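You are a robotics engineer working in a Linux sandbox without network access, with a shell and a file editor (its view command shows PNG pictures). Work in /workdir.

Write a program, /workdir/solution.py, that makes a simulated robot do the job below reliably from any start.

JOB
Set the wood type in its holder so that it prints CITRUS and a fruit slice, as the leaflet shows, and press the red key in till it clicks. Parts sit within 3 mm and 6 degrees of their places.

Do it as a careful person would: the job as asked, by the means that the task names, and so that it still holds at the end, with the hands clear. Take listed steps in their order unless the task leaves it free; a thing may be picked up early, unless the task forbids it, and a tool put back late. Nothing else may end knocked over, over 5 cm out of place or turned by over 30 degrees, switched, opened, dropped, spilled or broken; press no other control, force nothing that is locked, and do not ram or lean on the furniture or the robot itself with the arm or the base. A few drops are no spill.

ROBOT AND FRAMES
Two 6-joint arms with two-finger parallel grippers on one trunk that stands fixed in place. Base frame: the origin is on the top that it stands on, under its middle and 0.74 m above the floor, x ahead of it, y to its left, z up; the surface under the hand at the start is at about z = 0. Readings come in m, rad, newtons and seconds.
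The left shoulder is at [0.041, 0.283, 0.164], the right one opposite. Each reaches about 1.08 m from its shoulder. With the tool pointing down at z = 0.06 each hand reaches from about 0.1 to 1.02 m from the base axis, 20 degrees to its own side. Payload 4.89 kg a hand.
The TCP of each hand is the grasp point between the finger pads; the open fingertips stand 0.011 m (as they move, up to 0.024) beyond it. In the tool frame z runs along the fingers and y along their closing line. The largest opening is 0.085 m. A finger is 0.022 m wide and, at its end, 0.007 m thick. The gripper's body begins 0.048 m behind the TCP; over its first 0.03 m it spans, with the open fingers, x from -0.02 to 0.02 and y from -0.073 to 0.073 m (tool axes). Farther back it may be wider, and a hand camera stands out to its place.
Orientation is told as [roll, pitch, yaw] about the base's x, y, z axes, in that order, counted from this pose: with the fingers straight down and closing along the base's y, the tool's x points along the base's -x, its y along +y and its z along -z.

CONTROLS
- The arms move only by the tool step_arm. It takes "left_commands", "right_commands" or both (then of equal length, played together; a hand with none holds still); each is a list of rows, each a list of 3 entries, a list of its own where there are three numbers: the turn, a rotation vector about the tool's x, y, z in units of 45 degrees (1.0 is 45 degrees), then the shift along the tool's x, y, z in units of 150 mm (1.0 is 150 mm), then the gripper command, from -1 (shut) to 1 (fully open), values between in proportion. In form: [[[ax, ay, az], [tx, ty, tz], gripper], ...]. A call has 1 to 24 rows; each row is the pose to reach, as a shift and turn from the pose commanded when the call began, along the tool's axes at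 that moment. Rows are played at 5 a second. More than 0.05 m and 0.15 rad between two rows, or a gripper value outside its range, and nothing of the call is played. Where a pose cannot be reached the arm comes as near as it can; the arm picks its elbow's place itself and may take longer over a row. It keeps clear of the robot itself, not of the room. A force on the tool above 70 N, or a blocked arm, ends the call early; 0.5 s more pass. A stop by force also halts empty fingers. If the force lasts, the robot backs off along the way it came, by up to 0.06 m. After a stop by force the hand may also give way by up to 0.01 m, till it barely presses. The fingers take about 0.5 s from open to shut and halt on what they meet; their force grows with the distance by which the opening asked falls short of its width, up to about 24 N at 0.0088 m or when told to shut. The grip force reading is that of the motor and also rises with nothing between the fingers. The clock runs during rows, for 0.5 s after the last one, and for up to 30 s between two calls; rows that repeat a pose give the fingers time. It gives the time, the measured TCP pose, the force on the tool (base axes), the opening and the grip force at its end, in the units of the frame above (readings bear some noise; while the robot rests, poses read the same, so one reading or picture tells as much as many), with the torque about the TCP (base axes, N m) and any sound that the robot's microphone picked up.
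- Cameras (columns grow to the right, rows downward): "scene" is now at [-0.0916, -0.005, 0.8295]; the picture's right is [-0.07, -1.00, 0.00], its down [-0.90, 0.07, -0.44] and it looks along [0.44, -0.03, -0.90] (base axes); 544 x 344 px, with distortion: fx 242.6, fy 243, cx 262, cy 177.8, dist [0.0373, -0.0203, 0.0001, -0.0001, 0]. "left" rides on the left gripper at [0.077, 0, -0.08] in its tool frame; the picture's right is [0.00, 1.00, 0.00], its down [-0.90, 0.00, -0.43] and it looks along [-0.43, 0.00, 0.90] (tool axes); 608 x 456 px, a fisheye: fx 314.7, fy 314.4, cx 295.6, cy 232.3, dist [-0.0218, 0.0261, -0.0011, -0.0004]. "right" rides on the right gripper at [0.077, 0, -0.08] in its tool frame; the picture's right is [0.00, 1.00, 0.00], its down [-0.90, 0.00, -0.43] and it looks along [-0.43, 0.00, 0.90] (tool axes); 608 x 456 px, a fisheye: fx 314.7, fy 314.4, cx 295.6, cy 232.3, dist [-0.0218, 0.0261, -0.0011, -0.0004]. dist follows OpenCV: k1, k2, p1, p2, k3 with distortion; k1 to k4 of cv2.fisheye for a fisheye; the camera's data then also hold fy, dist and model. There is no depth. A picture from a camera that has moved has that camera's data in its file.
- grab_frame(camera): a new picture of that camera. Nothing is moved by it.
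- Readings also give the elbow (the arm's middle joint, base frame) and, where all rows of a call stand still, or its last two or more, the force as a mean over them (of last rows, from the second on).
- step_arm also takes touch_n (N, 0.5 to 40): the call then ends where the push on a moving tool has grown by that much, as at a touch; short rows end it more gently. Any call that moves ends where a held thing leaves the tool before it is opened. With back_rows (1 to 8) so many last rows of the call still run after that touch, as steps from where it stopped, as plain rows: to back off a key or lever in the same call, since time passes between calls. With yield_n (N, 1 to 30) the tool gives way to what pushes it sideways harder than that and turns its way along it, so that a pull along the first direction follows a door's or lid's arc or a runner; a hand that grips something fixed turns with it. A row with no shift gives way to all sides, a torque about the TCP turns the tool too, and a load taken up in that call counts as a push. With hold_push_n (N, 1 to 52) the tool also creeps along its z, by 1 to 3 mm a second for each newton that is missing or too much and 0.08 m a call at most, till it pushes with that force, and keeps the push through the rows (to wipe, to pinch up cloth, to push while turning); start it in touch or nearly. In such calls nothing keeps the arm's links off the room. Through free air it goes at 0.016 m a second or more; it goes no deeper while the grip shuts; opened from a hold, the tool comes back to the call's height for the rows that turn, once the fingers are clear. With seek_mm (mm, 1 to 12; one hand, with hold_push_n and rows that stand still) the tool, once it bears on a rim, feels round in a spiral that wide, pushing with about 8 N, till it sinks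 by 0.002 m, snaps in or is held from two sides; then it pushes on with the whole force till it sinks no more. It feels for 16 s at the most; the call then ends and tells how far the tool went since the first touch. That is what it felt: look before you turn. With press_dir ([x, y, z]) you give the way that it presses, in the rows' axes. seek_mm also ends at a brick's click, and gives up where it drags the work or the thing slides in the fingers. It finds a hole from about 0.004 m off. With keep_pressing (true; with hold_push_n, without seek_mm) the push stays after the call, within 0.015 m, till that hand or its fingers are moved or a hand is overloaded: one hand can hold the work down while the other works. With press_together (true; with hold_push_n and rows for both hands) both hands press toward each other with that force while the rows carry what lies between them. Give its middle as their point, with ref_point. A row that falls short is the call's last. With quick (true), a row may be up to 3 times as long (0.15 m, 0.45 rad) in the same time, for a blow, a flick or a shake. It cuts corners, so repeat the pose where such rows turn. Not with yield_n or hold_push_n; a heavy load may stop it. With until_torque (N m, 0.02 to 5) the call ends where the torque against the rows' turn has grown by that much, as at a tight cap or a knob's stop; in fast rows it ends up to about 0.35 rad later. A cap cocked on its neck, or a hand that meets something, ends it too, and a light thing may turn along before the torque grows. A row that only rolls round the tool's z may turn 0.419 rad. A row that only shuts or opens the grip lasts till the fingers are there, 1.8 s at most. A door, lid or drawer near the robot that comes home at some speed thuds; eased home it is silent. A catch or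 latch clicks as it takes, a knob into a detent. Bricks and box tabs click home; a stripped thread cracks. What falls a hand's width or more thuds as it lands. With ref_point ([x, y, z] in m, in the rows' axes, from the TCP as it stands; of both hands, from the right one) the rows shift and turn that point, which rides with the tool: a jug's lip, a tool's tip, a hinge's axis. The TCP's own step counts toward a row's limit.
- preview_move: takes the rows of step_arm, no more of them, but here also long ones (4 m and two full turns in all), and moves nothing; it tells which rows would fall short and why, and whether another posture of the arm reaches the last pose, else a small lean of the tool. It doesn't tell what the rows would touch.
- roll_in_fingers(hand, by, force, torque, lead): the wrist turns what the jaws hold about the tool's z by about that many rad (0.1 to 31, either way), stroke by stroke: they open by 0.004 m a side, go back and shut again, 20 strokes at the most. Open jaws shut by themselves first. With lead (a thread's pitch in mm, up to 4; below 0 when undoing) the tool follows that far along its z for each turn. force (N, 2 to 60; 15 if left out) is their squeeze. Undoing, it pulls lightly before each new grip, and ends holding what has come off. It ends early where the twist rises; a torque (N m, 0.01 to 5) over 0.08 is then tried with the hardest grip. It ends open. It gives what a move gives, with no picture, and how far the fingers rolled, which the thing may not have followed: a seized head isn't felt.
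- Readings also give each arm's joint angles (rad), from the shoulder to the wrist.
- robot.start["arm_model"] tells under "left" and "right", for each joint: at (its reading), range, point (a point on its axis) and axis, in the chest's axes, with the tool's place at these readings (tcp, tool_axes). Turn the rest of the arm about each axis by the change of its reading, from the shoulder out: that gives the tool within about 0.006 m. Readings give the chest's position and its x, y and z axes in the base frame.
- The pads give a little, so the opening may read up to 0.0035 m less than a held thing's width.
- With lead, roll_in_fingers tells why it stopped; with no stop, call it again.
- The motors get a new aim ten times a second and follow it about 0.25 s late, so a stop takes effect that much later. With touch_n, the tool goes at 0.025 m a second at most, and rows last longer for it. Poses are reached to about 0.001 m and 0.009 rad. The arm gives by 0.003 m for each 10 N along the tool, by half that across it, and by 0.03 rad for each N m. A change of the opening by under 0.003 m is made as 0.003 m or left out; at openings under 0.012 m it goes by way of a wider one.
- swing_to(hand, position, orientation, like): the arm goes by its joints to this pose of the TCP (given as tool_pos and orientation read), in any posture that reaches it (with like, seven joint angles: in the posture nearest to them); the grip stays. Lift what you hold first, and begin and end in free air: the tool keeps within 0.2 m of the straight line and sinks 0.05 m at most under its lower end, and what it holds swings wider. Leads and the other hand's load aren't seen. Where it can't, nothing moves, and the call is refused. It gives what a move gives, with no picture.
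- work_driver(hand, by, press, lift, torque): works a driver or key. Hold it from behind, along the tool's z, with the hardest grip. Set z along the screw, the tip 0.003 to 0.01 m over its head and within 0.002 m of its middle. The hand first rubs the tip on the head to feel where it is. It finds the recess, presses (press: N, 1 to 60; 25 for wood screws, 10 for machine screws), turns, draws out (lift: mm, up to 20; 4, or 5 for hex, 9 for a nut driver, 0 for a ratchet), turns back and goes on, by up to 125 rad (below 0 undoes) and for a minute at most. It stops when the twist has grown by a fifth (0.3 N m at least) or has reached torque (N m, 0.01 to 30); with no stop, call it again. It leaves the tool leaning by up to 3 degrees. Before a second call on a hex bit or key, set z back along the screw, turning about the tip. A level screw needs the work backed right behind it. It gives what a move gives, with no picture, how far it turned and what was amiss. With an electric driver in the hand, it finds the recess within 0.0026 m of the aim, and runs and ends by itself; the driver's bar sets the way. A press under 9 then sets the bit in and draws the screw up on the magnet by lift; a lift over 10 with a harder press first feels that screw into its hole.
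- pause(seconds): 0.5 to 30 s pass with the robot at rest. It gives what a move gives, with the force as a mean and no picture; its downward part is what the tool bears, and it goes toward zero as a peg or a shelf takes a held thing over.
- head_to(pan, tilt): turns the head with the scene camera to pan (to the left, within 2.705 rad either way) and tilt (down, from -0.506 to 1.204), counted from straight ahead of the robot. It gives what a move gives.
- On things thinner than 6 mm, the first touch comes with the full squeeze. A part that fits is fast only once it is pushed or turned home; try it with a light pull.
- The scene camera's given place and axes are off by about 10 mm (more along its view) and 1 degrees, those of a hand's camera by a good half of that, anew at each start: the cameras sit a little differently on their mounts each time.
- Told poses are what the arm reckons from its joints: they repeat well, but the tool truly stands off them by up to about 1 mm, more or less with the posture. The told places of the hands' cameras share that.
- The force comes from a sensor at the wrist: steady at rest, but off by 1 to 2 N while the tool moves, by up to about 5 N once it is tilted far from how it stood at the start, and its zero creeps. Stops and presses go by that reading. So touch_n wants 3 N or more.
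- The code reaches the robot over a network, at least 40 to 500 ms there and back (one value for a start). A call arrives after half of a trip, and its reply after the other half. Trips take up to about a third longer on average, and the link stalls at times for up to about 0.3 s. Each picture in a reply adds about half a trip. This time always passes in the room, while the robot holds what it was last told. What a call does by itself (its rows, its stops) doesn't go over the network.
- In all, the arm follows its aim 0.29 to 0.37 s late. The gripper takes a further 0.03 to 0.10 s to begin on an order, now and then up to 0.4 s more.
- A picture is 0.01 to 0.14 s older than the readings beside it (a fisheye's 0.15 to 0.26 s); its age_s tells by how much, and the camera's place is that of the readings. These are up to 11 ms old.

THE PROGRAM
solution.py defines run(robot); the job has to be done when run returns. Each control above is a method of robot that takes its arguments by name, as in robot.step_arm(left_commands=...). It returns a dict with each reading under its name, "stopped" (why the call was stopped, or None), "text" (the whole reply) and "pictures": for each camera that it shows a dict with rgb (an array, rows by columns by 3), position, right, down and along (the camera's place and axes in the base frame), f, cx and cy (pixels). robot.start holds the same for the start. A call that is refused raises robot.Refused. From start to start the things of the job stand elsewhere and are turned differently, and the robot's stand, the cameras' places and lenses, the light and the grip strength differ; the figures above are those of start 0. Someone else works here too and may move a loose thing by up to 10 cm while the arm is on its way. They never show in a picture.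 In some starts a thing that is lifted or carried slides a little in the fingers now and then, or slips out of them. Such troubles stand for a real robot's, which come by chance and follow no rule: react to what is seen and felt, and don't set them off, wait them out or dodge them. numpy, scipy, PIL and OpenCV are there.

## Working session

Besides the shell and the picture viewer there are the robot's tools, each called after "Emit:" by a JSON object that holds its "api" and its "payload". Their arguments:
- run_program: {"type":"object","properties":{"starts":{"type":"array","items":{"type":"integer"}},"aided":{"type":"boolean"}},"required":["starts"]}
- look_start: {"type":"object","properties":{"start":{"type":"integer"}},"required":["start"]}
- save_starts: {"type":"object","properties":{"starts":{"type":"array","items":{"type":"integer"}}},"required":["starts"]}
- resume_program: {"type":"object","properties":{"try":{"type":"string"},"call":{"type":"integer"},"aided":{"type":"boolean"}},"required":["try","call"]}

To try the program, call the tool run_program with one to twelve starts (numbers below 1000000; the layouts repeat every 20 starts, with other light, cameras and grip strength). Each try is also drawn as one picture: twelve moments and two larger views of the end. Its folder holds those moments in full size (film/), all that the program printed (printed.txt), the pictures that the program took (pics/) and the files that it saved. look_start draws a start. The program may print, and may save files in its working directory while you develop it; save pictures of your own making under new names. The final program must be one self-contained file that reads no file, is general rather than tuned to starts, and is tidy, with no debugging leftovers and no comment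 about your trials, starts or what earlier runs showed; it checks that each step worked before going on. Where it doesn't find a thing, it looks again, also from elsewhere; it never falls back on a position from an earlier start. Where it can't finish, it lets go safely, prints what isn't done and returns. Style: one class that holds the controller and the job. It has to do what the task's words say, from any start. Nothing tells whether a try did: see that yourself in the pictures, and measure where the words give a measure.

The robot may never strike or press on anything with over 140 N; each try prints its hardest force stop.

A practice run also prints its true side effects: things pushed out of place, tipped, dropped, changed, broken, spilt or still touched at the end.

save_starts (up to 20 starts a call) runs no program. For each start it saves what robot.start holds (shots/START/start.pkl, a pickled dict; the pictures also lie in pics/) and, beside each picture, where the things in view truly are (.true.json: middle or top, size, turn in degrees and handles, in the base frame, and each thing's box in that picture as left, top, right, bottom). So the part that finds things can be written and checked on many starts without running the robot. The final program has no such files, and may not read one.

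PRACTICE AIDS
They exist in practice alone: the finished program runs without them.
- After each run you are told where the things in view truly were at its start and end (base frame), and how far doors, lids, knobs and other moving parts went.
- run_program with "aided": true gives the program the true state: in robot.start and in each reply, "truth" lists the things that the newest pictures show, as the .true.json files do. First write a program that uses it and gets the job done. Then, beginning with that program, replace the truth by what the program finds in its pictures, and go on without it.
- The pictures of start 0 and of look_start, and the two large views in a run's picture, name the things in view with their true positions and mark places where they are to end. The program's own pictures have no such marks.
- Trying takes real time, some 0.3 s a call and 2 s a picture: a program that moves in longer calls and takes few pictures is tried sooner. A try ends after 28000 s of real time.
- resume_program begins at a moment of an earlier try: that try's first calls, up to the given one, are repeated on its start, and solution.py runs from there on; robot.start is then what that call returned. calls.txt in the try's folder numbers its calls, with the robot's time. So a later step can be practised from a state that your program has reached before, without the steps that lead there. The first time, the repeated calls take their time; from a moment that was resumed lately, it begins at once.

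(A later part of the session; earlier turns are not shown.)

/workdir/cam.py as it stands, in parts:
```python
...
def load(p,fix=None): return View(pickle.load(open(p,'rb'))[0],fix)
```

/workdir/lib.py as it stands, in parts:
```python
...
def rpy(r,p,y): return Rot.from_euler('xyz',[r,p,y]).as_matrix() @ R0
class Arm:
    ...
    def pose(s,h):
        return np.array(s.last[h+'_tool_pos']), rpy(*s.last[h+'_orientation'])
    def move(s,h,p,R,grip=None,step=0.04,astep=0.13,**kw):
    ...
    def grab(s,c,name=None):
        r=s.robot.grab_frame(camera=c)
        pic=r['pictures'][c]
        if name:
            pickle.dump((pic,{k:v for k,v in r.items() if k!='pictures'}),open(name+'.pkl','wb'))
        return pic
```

View /workdir/v/a.png

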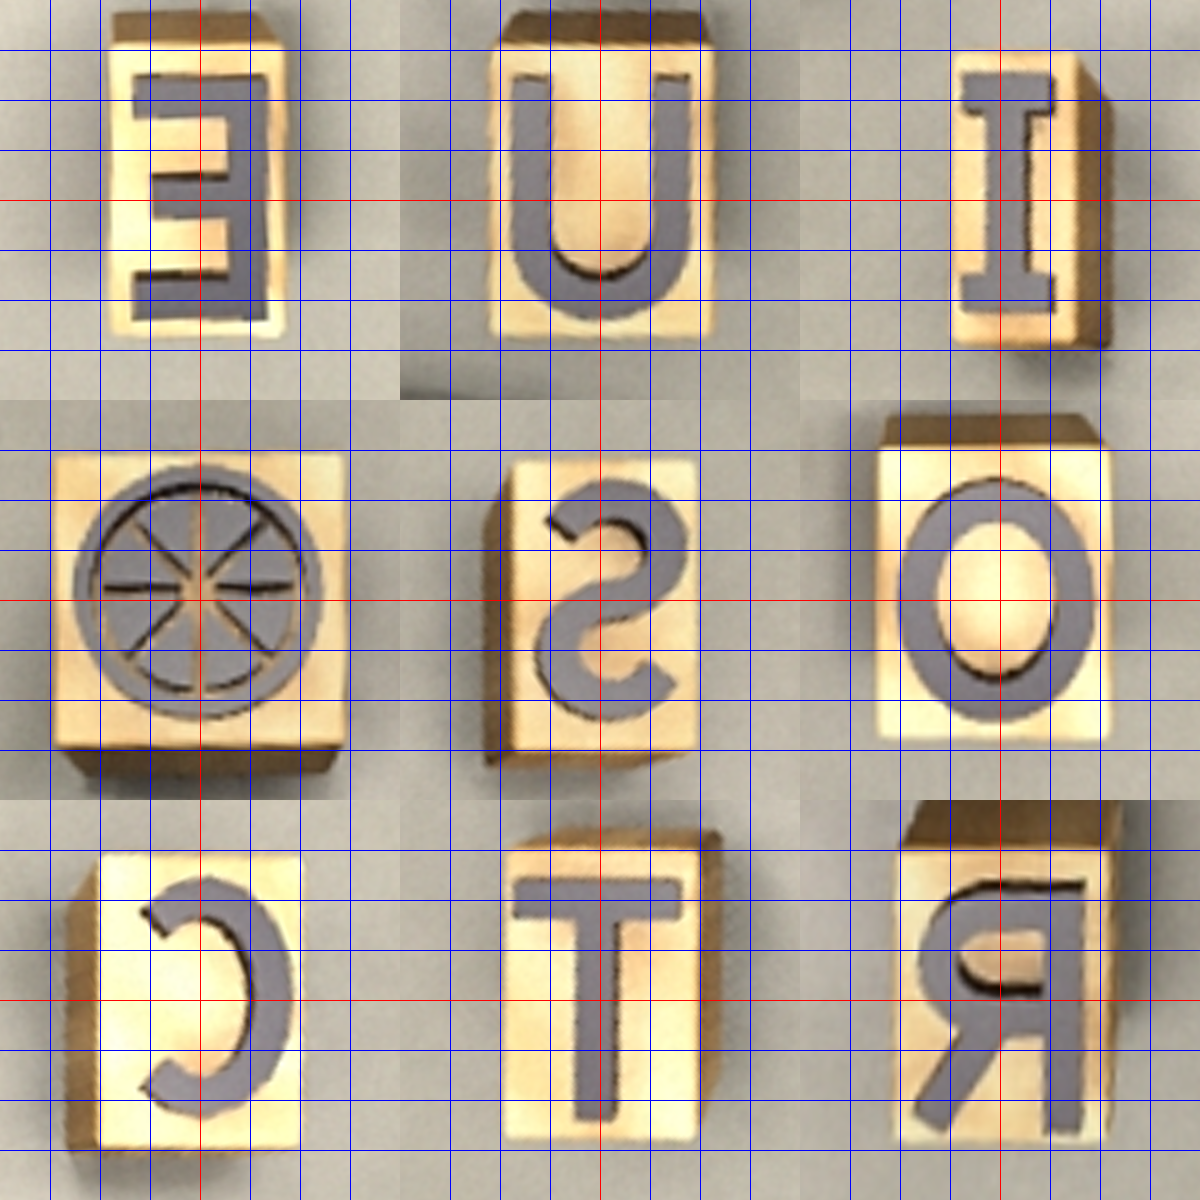

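```bash
cd /workdir; python3 - <<'EOF'
import json
out=[]
for s in range(20):
    T={}
    for c in ['scene','left','right']:
        for t in json.load(open(f'shots/{s}/pics/000_{c}.true.json'))['things']:
            n=t['name']
            if ('block' in n or 'key' in n) and n not in('letter o block','letter e block'): T[n]=t
    for n,t in T.items():
        x,y=t['centre'][:2]
        if x<0.17 or min(((x-0.06)**2+(abs(y)-0.42)**2)**.5,9)<0.26: out.append((s,n.replace('letter ','')[:3],x,y,t['yaw']))
open('hard.txt','w').write(repr(out)); print(len(out))
EOF
cat lib.py > solution.py; echo "HARD=$(cat hard.txt)" >> solution.py; cat >> solution.py <<'EOF'
def run(robot):
    a=Arm(robot)
    sg={'left':1,'right':-1}
    for h in sg:
        p,R=a.pose(h); a.move(h,[p[0],p[1],0.36],R)
    def prev(h,path,g):
        p0,Ra=a.pose(h)
        y0=a.last[h+'_orientation'][2]
        rows=[]
        for p,R in path:
            rows.append([(Rot.from_matrix(Ra.T@R).as_rotvec()/(np.pi/4)).tolist(),(Ra.T@(np.array(p)-p0)/0.15).tolist(),g])
        return robot.preview_move(**{h+'_commands':rows})['text']
    for h,o in (('right','left'),('left','right')):
        a.move(o,[0.42,sg[o]*0.45,0.36],rpy(0,0,0))
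        a.move(h,[0.33,sg[h]*0.1,0.2],rpy(0,0,0),grip=0.2)
        a.grab('scene','scene_'+h)
        for s,n,x,y,yaw in HARD:
            for k in (0,1):
                w=np.radians(yaw)+k*np.pi; w=(w-(-sg[h])*0.7+np.pi)%(2*np.pi)-np.pi-sg[h]*0.7
                path=[([0.33,sg[h]*0.1,0.2],rpy(0,0,w/2)),([0.3,y*0.6,0.15],rpy(0,0,w)),([x,y,0.1],rpy(0,0,w)),([x,y,0.036],rpy(0,0,w))]
                print(h,s,n,x,y,round(np.degrees(w)),prev(h,path,0.2).replace('\n',' | '))
        a.move(h,[0.33,sg[h]*0.2,0.36],rpy(0,0,0))
EOF
```

```text
38
```

Emit:
{"api": "run_program", "payload": {"starts": [15]}}

```text
start 15: the program ran to its end; ended at 25 s after 162 calls; force stops 0; side effects: none; picture: runs/006_start15/film.png
truly, at the start (base frame, m): letter c block middle [0.061, -0.086, 0.012], turned 4.0 degrees; letter i block middle [0.303, -0.33, 0.012], turned -56.0 degrees; letter t block middle [0.124, -0.163, 0.012], turned -99.0 degrees; letter r block middle [0.188, -0.041, 0.012], turned 23.0 degrees; letter u block middle [0.166, -0.368, 0.012], turned 118.0 degrees; letter s block middle [0.389, -0.021, 0.012], turned -70.0 degrees; fruit slice block middle [0.395, 0.274, 0.012], turned 10.0 degrees; locking key middle [0.348, -0.253, 0.008], turned 119.0 degrees; leaflet middle [0.536, -0.128, 0.133], turned -91.0 degrees; letter o block middle [0.314, 0.159, 0.012], turned -99.0 degrees; blue whole pan middle [0.308, -0.525, 0.006], turned -86.0 degrees; black whole pan middle [0.305, -0.579, 0.006], turned -95.0 degrees; leaflet middle [0.519, -0.795, 0.133], turned -94.0 degrees; orange whole pan middle [0.244, -0.494, 0.006], turned -102.0 degrees; yellow whole pan middle [0.248, -0.441, 0.006], turned -102.0 degrees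; brown whole pan middle [0.241, -0.548, 0.006], turned -87.0 degrees
truly, at the end (base frame, m): letter c block middle [0.061, -0.086, 0.012], turned 4.0 degrees; letter i block middle [0.303, -0.33, 0.012], turned -56.0 degrees; letter t block middle [0.124, -0.163, 0.012], turned -99.0 degrees; letter r block middle [0.188, -0.041, 0.012], turned 23.0 degrees; letter u block middle [0.166, -0.368, 0.012], turned 118.0 degrees; letter s block middle [0.389, -0.021, 0.012], turned -70.0 degrees; fruit slice block middle [0.395, 0.274, 0.012], turned 10.0 degrees; locking key middle [0.348, -0.253, 0.008], turned 119.0 degrees; letter o block middle [0.314, 0.159, 0.012], turned -99.0 degrees; blue whole pan middle [0.308, -0.525, 0.006], turned -86.0 degrees; black whole pan middle [0.305, -0.579, 0.006], turned -95.0 degrees; yellow whole pan middle [0.248, -0.441, 0.006], turned -102.0 degrees; orange whole pan middle [0.244, -0.494, 0.006], turned -102.0 degrees; brown whole pan middle [0.241, -0.548, 0.006], turned -87.0 degrees; green whole pan middle [0.238, -0.602, 0.006], turned -95.0 degrees; pink whole pan middle [0.182, -0.437, 0.006], turned -91.0 degrees
e other arm; short by 0.077 m and 0.0 rad; no clear posture reaches the last pose from here; it does with the tool turned by [-0.524, 0.087, 0.0] rad about the base axes)
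left 15 u b 0.166 -0.368 118 left hand would fall short: row 3, 4 (row 3: joint 6 at its end (1 is at the shoulder); short by 0.205 m and 0.017 rad; no clear posture reaches the last pose from here)
left 15 u b 0.166 -0.368 -62 left hand would fall short: row 3, 4 (row 3: the arm would meet the other arm; short by 0.146 m and 0.0 rad; no clear posture reaches the last pose from here)
left 16 s b 0.127 0.139 95 every row is in reach
left 16 s b 0.127 0.139 -85 every row is in reach
left 17 s b 0.263 0.307 -94 left hand would fall short: row 4 (row 4: the arm would meet the robot's body; short by 0.012 m and 0.0 rad; no clear posture reaches the last pose from here; it does with the tool turned by [0.017, 0.262, 0.0] rad about the base axes)
left 17 s b 0.263 0.307 86 left hand would fall short: row 4 (row 4: the arm would meet the robot's body; short by 0.012 m and 0.0 rad; no clear posture reaches the last pose from here; it does with the tool turned by [-0.017, -0.262, 0.0] rad about the base axes)
left 18 c b 0.123 0.198 93 left hand would fall short: row 4 (row 4: the arm would meet the robot's body; short by 0.013 m and 0.0 rad; no clear posture reaches the last pose from here; it does with the tool turned by [-0.175, -0.192, 0.0] rad about the base axes)
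left 18 c b 0.123 0.198 -87 left hand would fall short: row 4 (row 4: the arm would meet the robot's body; short by 0.013 m and 0.0 rad; no clear posture reaches the last pose from here; it does with the tool turned by [-0.017, 0.262, 0.0] rad about the base axes)
left 18 loc 0.203 -0.299 92 left hand would fall short: row 3, 4 (row 3: the arm would meet the other arm; short by 0.082 m and 0.0 rad; no clear posture reaches the last pose from here)
left 18 loc 0.203 -0.299 -88 left hand would fall short: row 3, 4 (row 3: the arm would meet the other arm; short by 0.082 m and 0.0 rad; no clear posture reaches the last pose from here)
left 19 s b 0.099 -0.025 1 left hand would fall short: row 4 (row 4: the arm would meet the robot's body; short by 0.004 m and 0.0 rad; no clear posture reaches the last pose from here; it does with the tool turned by [-0.192, 0.175, 0.0] rad about the base axes)
left 19 s b 0.099 -0.025 -179 every row is in reach
left move [0.33 0.2  0.36] err [ 0.0004  0.0002 -0.0005] [-0.003 -0.002 -0.   ] None 25.0 []
```

```bash
cd /workdir; python3 - <<'EOF'
import re,collections
D=collections.OrderedDict()
for l in open('runs/006_start15/printed.txt'):
    m=re.match(r'(left|right) (\d+) (.{3}) (\S+) (\S+) (\S+) (.*)',l)
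    if not m: continue
    t=m[7]
    if t.startswith('every'): r='OK'
    else:
        why=re.search(r'\(row (\d): (.*?); short by (\S+) m',t)
        r=f"r{why[1]} {why[2].replace('the arm would meet ','').replace(' at its end (1 is at the shoulder)','').replace('the robot','').replace('the ','')} {why[3]}"+(' P' if 'no clear posture' not in t else '')+(' L' if 'turned by' in t else '')
    D.setdefault(f'{m[2]} {m[3]} {m[4]} {m[5]}',[]).append(f'{m[1][0]}{m[6]}:{r}')
for k,v in D.items(): print(k,' | '.join(v))
EOF
python3 -c "
import cv2,numpy as np,pickle
L=lambda n: pickle.load(open('runs/006_start15/scene_'+n+'.pkl','rb'))[0]['rgb'][...,::-1]
cv2.imwrite('v/a.png',cv2.resize(np.hstack([L('right'),L('left')]),None,fx=1.6,fy=1.6,interpolation=cv2.INTER_CUBIC))
"
```

```text
1 c b 0.167 -0.061 r162:OK | r-18:OK | l-198:r2 joint 6 0.019 P | l-18:OK
2 fru 0.183 0.304 r-36:r3 other arm 0.122 | r144:r3 other arm 0.087 | l-36:r3 's body 0.034 L | l-216:r3 's body 0.022 L
2 loc 0.131 -0.084 r-79:OK | r101:OK | l-79:OK | l101:OK
3 u b 0.127 0.017 r67:OK | r-113:r4 joint 6 0.043 P | l67:OK | l-113:OK
3 s b 0.182 0.245 r100:r3 other arm 0.05 | r-80:r3 other arm 0.057 | l100:r4 's body 0.028 L | l-80:r4 's body 0.028 L
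4 i b 0.235 -0.294 r169:r4 's body 0.025 L | r-11:r3 's body 0.005 L | l-191:r2 joint 6 0.05 L | l-11:r3 other arm 0.067
4 t b 0.161 -0.236 r-108:r4 's body 0.029 L | r72:r4 's body 0.029 L | l-108:r3 other arm 0.066 | l72:r3 other arm 0.085
5 r b 0.133 -0.016 r-117:r3 joint 6 0.013 P | r63:OK | l-117:OK | l63:OK
5 fru 0.244 0.259 r-105:r3 other arm 0.029 L | r75:r3 other arm 0.029 L | l-105:OK | l75:OK
5 loc 0.181 -0.268 r180:r2 joint 6 0.009 L | r0:r3 's body 0.025 L | l-180:r2 joint 6 0.056 | l0:r3 other arm 0.096
6 i b 0.163 0.042 r152:OK | r-28:OK | l-208:r2 joint 6 0.007 P | l-28:OK
7 c b 0.162 0.049 r144:OK | r-36:OK | l-216:r2 joint 6 0.005 P | l-36:OK
7 u b 0.14 -0.01 r180:r2 joint 6 0.02 P | r0:OK | l-180:r2 joint 6 0.022 P | l0:OK
7 s b 0.235 0.253 r72:r3 other arm 0.034 L | r-108:r3 other arm 0.034 L | l72:OK | l-108:OK
8 t b 0.048 -0.21 r-40:r4 's body 0.029 L | r140:r4 's body 0.029 L | l-40:r3 other arm 0.156 L | l-220:r2 joint 6 0.016
8 r b 0.127 -0.019 r209:r2 joint 6 0.009 P | r29:OK | l-151:OK | l29:OK
8 fru 0.087 -0.137 r28:OK | r208:r2 joint 6 0.004 P | l28:OK | l-152:OK
8 loc 0.103 -0.243 r75:r3 's body 0.017 L | r-105:r3 's body 0.017 L | l75:r3 other arm 0.135 | l-105:r3 other arm 0.117
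9 i b 0.122 0.062 r80:OK | r-100:OK | l80:OK | l-100:OK
9 r b 0.04 0.209 r40:r3 other arm 0.163 L | r220:r2 joint 6 0.016 | l40:r4 's body 0.029 L | l-140:r4 's body 0.029 L
10 t b 0.137 -0.022 r109:OK | r-71:OK | l109:OK | l-71:OK
10 s b 0.127 0.05 r208:r2 joint 6 0.013 P | r28:OK | l-152:OK | l28:OK
11 fru 0.153 -0.109 r-38:OK | r142:OK | l-38:OK | l-218:r2 joint 6 0.012 P
12 c b 0.216 0.286 r-12:r3 other arm 0.091 | r168:r3 other arm 0.048 L | l-12:r3 's body 0.014 L | l-192:r2 joint 6 0.005 L
12 i b 0.145 0.032 r23:OK | r203:r2 joint 6 0.015 P | l23:OK | l-157:OK
12 s b 0.064 0.116 r49:OK | r-131:r2 joint 6 0.011 P | l49:OK | l-131:OK
13 i b 0.018 -0.087 r71:OK | r-109:r3 joint 6 0.042 P | l71:r4 's body 0.061 L | l-109:r4 's body 0.061 L
13 u b 0.133 -0.033 r194:r2 joint 6 0.013 P | r14:OK | l-166:OK | l14:OK
13 loc 0.253 -0.29 r117:r4 's body 0.011 L | r-63:r4 's body 0.011 L | l117:r3 joint 6 0.08 L | l-63:r3 other arm 0.036 L
15 c b 0.061 -0.086 r4:OK | r184:r2 joint 6 0.012 P | l4:OK | l-176:OK
15 i b 0.303 -0.33 r-56:OK | r124:OK | l-56:OK | l124:r2 joint 6 0.02 P
15 t b 0.124 -0.163 r-99:OK | r81:OK | l-99:r3 other arm 0.03 L | l81:r3 other arm 0.077 L
15 u b 0.166 -0.368 r118:r3 's body 0.083 | r-62:r3 's body 0.083 | l118:r3 joint 6 0.205 | l-62:r3 other arm 0.146
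16 s b 0.127 0.139 r95:OK | r-85:r3 other arm 0.054 L | l95:OK | l-85:OK
17 s b 0.263 0.307 r-94:r3 other arm 0.027 L | r86:r3 other arm 0.027 L | l-94:r4 's body 0.012 L | l86:r4 's body 0.012 L
18 c b 0.123 0.198 r93:r3 other arm 0.066 L | r-87:r3 other arm 0.086 | l93:r4 's body 0.013 L | l-87:r4 's body 0.013 L
18 loc 0.203 -0.299 r92:r3 's body 0.019 L | r-88:r3 's body 0.019 L | l92:r3 other arm 0.082 | l-88:r3 other arm 0.082
19 s b 0.099 -0.025 r1:r4 's body 0.004 L | r181:r2 joint 6 0.018 P | l1:r4 's body 0.004 L | l-179:OK
```

View /workdir/v/a.png

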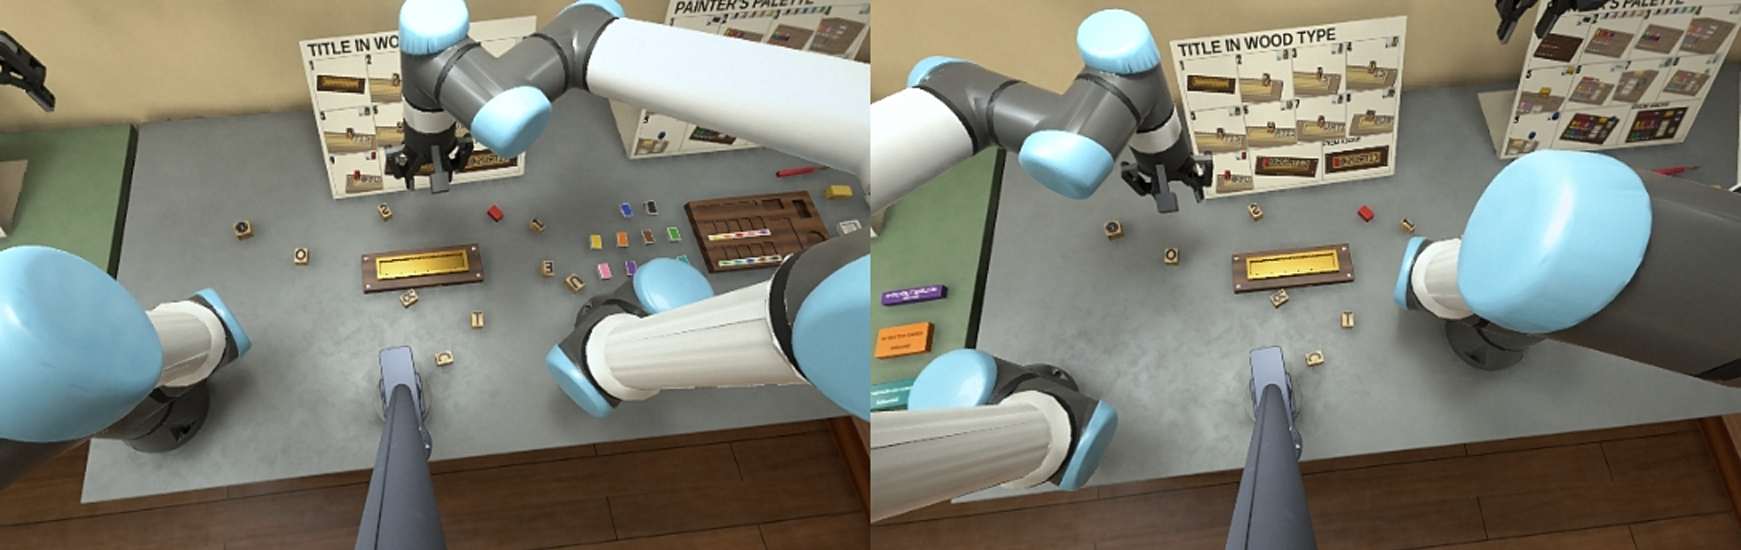

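```bash
cd /workdir; cat lib.py > solution.py; cat >> solution.py <<'EOF'
def run(robot):
    a=Arm(robot)
    for k,(pan,tilt) in enumerate(((1.3,0.6),(2.6,0.6),(-2.6,0.6),(-1.3,0.6))):
        r=robot.head_to(pan=pan,tilt=tilt); print(list(r['pictures']))
        a.grab('scene','room%d'%k)
EOF
```

```text
(no output)
```

Emit:
{"api": "run_program", "payload": {"starts": [4,9]}}

```text
start 4: the program ran to its end; ended at 12 s after 8 calls; force stops 0; side effects: none; picture: runs/007_start4/film.png
truly, at the start (base frame, m): letter c block middle [0.326, -0.089, 0.012], turned -22.0 degrees; letter i block middle [0.235, -0.294, 0.012], turned 169.0 degrees; letter t block middle [0.161, -0.236, 0.012], turned -108.0 degrees; letter r block middle [0.391, 0.089, 0.012], turned 18.0 degrees; letter u block middle [0.401, -0.058, 0.012], turned 96.0 degrees; letter s block middle [0.338, -0.282, 0.012], turned -136.0 degrees; fruit slice block middle [0.467, 0.126, 0.012], turned -70.0 degrees; leaflet middle [0.564, -0.202, 0.133], turned -93.0 degrees; letter o block middle [0.324, 0.109, 0.012], turned -100.0 degrees; blue whole pan middle [0.302, -0.575, 0.006], turned -88.0 degrees; black whole pan middle [0.298, -0.629, 0.006], turned -97.0 degrees; yellow whole pan middle [0.243, -0.489, 0.006], turned -103.0 degrees; leaflet middle [0.506, -0.85, 0.133], turned -95.0 degrees; orange whole pan middle [0.239, -0.543, 0.006], turned -103.0 degrees
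truly, at the end (base frame, m): letter c block middle [0.326, -0.089, 0.012], turned -22.0 degrees; letter r block middle [0.391, 0.089, 0.012], turned 18.0 degrees; letter u block middle [0.401, -0.058, 0.012], turned 96.0 degrees; letter s block middle [0.338, -0.282, 0.012], turned -136.0 degrees; fruit slice block middle [0.467, 0.126, 0.012], turned -70.0 degrees; leaflet middle [0.564, -0.202, 0.133], turned -93.0 degrees; letter o block middle [0.324, 0.109, 0.012], turned -100.0 degrees; blue whole pan middle [0.302, -0.575, 0.006], turned -88.0 degrees; black whole pan middle [0.298, -0.629, 0.006], turned -97.0 degrees; yellow whole pan middle [0.243, -0.489, 0.006], turned -103.0 degrees; leaflet middle [0.506, -0.85, 0.133], turned -95.0 degrees; orange whole pan middle [0.239, -0.543, 0.006], turned -103.0 degrees
[]
[]
[]
[]

start 9: the program ran to its end; ended at 11 s after 8 calls; force stops 0; side effects: none; picture: runs/007_start9/film.png
truly, at the start (base frame, m): letter c block middle [0.269, 0.232, 0.012], turned 110.0 degrees; letter i block middle [0.122, 0.062, 0.012], turned 80.0 degrees; letter t block middle [0.374, 0.189, 0.012], turned 34.0 degrees; letter r block middle [0.04, 0.209, 0.012], turned 40.0 degrees; letter u block middle [0.255, -0.225, 0.012], turned 146.0 degrees; letter s block middle [0.364, 0.029, 0.012], turned -15.0 degrees; fruit slice block middle [0.293, -0.006, 0.012], turned -150.0 degrees; locking key middle [0.177, -0.1, 0.008], turned 136.0 degrees; leaflet middle [0.515, 0.122, 0.133], turned -82.0 degrees; blue whole pan middle [0.352, -0.352, 0.006], turned -76.0 degrees; letter o block middle [0.234, 0.323, 0.012], turned -88.0 degrees; yellow whole pan middle [0.277, -0.28, 0.006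], turned -91.0 degrees; black whole pan middle [0.359, -0.406, 0.006], turned -85.0 degrees; orange whole pan middle [0.284, -0.333, 0.006], turned -91.0 degrees; letter e block middle [0.213, -0.173, 0.012], turned -90.0 degrees; brown whole pan middle [0.29, -0.387, 0.006], turned -77.0 degrees
truly, at the end (base frame, m): letter c block middle [0.269, 0.232, 0.012], turned 110.0 degrees; letter i block middle [0.122, 0.062, 0.012], turned 80.0 degrees; letter t block middle [0.374, 0.189, 0.012], turned 34.0 degrees; letter r block middle [0.04, 0.209, 0.012], turned 40.0 degrees; letter u block middle [0.255, -0.225, 0.012], turned 146.0 degrees; letter s block middle [0.364, 0.029, 0.012], turned -15.0 degrees; fruit slice block middle [0.293, -0.006, 0.012], turned -150.0 degrees; locking key middle [0.177, -0.1, 0.008], turned 136.0 degrees; leaflet middle [0.515, 0.122, 0.133], turned -82.0 degrees; blue whole pan middle [0.352, -0.352, 0.006], turned -76.0 degrees; letter o block middle [0.234, 0.323, 0.012], turned -88.0 degrees; yellow whole pan middle [0.277, -0.28, 0.006], turned -91.0 degrees; black whole pan middle [0.359, -0.406, 0.006], turned -85.0 degrees; orange whole pan middle [0.284, -0.333, 0.006], turned -91.0 degrees; letter e block middle [0.213, -0.173, 0.012], turned -90.0 degrees; brown whole pan middle [0.29, -0.387, 0.006], turned -77.0 degrees
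[]
[]
[]
[]
```

```bash
cd /workdir; python3 -c "
import cv2,numpy as np,pickle
L=lambda s,n: pickle.load(open('runs/007_start%d/room%d.pkl'%(s,n),'rb'))[0]['rgb'][...,::-1]
cv2.imwrite('v/a.png',cv2.resize(np.vstack([np.hstack([L(s,k) for k in range(4)]) for s in (4,9)]),None,fx=0.85,fy=0.85,interpolation=cv2.INTER_AREA))
"
```

```text
(no output)
```

View /workdir/v/a.png

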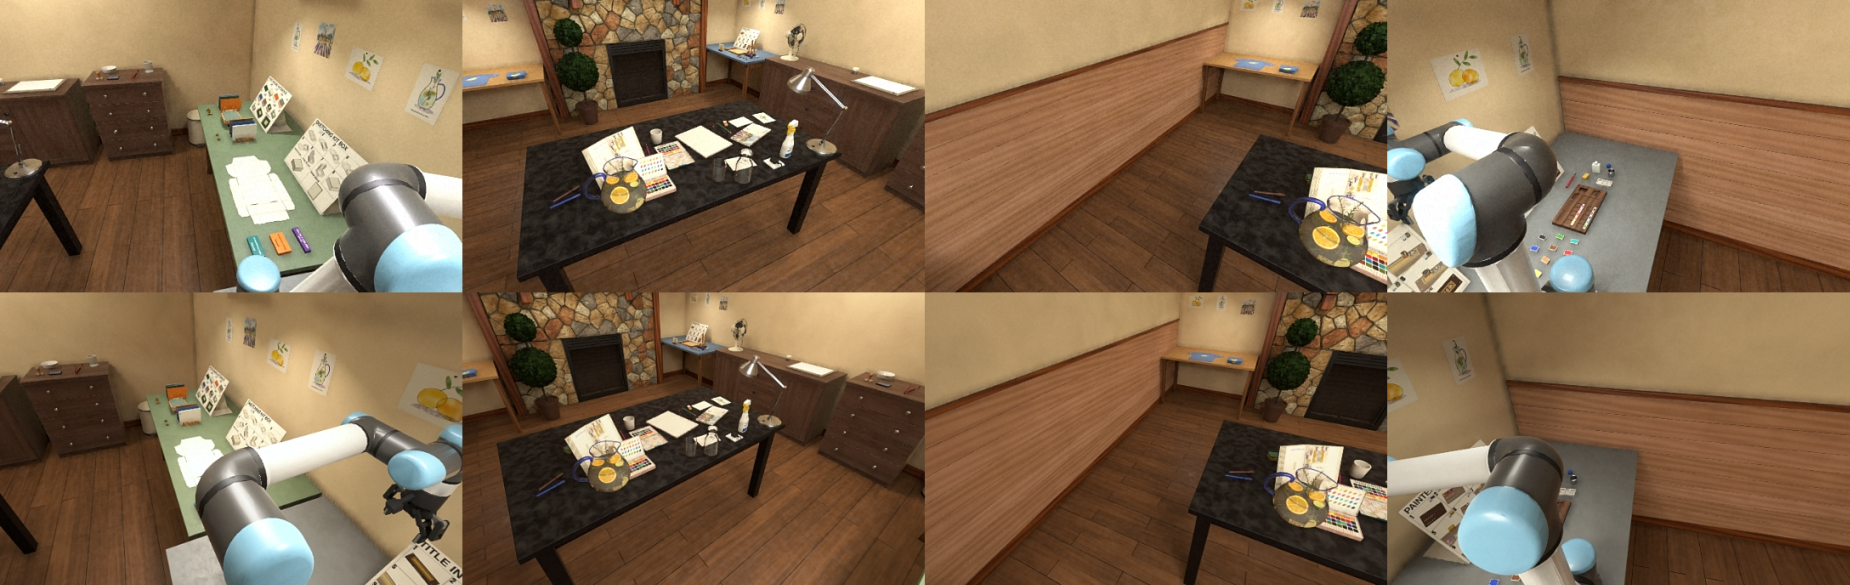

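```bash
cd /workdir; cat > lib2.py <<'EOF'
import numpy as np, cv2, pickle, time
from scipy.spatial.transform import Rotation as Rot
DOWN = np.diag([-1.0, 1.0, -1.0])
SIDE = {'left':1,'right':-1}
def axes(pose): return Rot.from_euler('xyz',pose[3:]).as_matrix() @ DOWN
def wrap(a): return (a+np.pi)%(2*np.pi)-np.pi
class Arm:
    def __init__(s, robot):
        s.robot=robot; s.last=robot.start; s.grip={'left':1.0,'right':1.0}
        s.aim={h:np.r_[s.last[h+'_tool_pos'],s.last[h+'_orientation']] for h in SIDE}
    def pose(s,h):
        p=np.r_[s.last[h+'_tool_pos'],s.last[h+'_orientation']]
        p[5]=s.aim[h][5]+wrap(p[5]-s.aim[h][5]); return p
    def rows(s,h,poses):
        a=s.aim[h]; A=axes(a)
        return [[(Rot.from_matrix(A.T@axes(p)).as_rotvec()/(np.pi/4)).tolist(),(A.T@(p[:3]-a[:3])/0.15).tolist(),s.grip[h]] for p in poses]
    def move(s,h,*goals,step=0.04,settle=2,**kw):
        path=[]; a=s.aim[h]
        for g in goals:
            g=np.array(g,float); d=g-a
            n=max(1,int(np.ceil(max(np.linalg.norm(d[:3])/step,np.linalg.norm(d[3:])/0.12))))
            path+=[a+d*k/n for k in range(1,n+1)]; a=g
        path+=[a]*settle
        while path:
            s.last=s.robot.step_arm(**{h+'_commands':s.rows(h,path[:24])},**kw)
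            s.aim[h]=path[:24][-1]; path=path[24:]
            if s.last['stopped']: s.aim[h]=s.pose(h); break
        print(h,'move',np.round(a,3),'err',np.round((s.pose(h)-a)*1000,1),s.last['stopped'],s.last['clock'],s.last[h+'_joint angles'])
        if np.abs(s.pose(h)-a).max()>0.012: print(s.last['text'])
        return s.last
    def grab(s,c,name=None):
        r=s.robot.grab_frame(camera=c)
        pic=r['pictures'][c]
        if name:
            pickle.dump((pic,{k:v for k,v in r.items() if k!='pictures'}),open(name+'.pkl','wb'))
        return pic
    def arc(s,h,t):
        g=SIDE[h]
        return np.array([0.06+0.42*np.cos(t)+0.134*np.sin(t), g*(0.42+0.42*np.sin(t)-0.134*np.cos(t)),0.40,0,0,g*t])
    def park(s,h):
        up=s.aim[h].copy(); up[2]=0.40
        s.move(h,up,*[s.arc(h,t) for t in np.linspace(0,2.5,11)],settle=0)
    def unpark(s,h):
        s.move(h,*[s.arc(h,t) for t in np.linspace(2.5,0,11)],settle=0)
EOF
cat lib2.py > solution.py; echo "HARD=$(cat hard.txt)" >> solution.py; cat >> solution.py <<'EOF'
def run(robot):
    a=Arm(robot)
    t0=time.time()
    for h in SIDE:
        up=a.aim[h].copy(); up[2]=0.40; a.move(h,up,a.arc(h,0),settle=0)
    k=0
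    for h,o in (('right','left'),('left','right')):
        a.park(o)
        g=SIDE[h]
        a.move(h,[0.39,g*0.24,0.4,0,0.25,0])
        for x,y in ((0.39,0.24),(0.39,0),(0.39,-0.22),(0.22,-0.2),(0.22,0),(0.24,0.19)):
            a.move(h,[x,g*y,0.2,0,0.25,0]); a.grab(h,'s_%s%d'%(h,k%6)); k+=1
        if abs(robot.start['left_tool_pos'][0]-0.4749)<0.002:
          a.grip[h]=0.1
          a.move(h,[0.3,0,0.2,0,0,0])
          for s,n,x,y,yaw in HARD:
            for f in (0,1):
                c=g*(-1.0); w=wrap(np.radians(yaw)+f*np.pi-c)+c
                path=np.array([[0.3,0,0.2,0,0,w/2],[0.25,y*0.5,0.15,0,0,w],[x,y,0.1,0,0,w],[x,y,0.036,0,0,w]])
                print(h,s,n,x,y,round(np.degrees(w)),robot.preview_move(**{h+'_commands':a.rows(h,path)})['text'].replace('\n',' | '))
          a.grip[h]=1
        a.move(h,[0.39,g*0.24,0.4,0,0,0])
        if h=='right': a.unpark(o)
    print('real',time.time()-t0)
EOF
```

```text
(no output)
```

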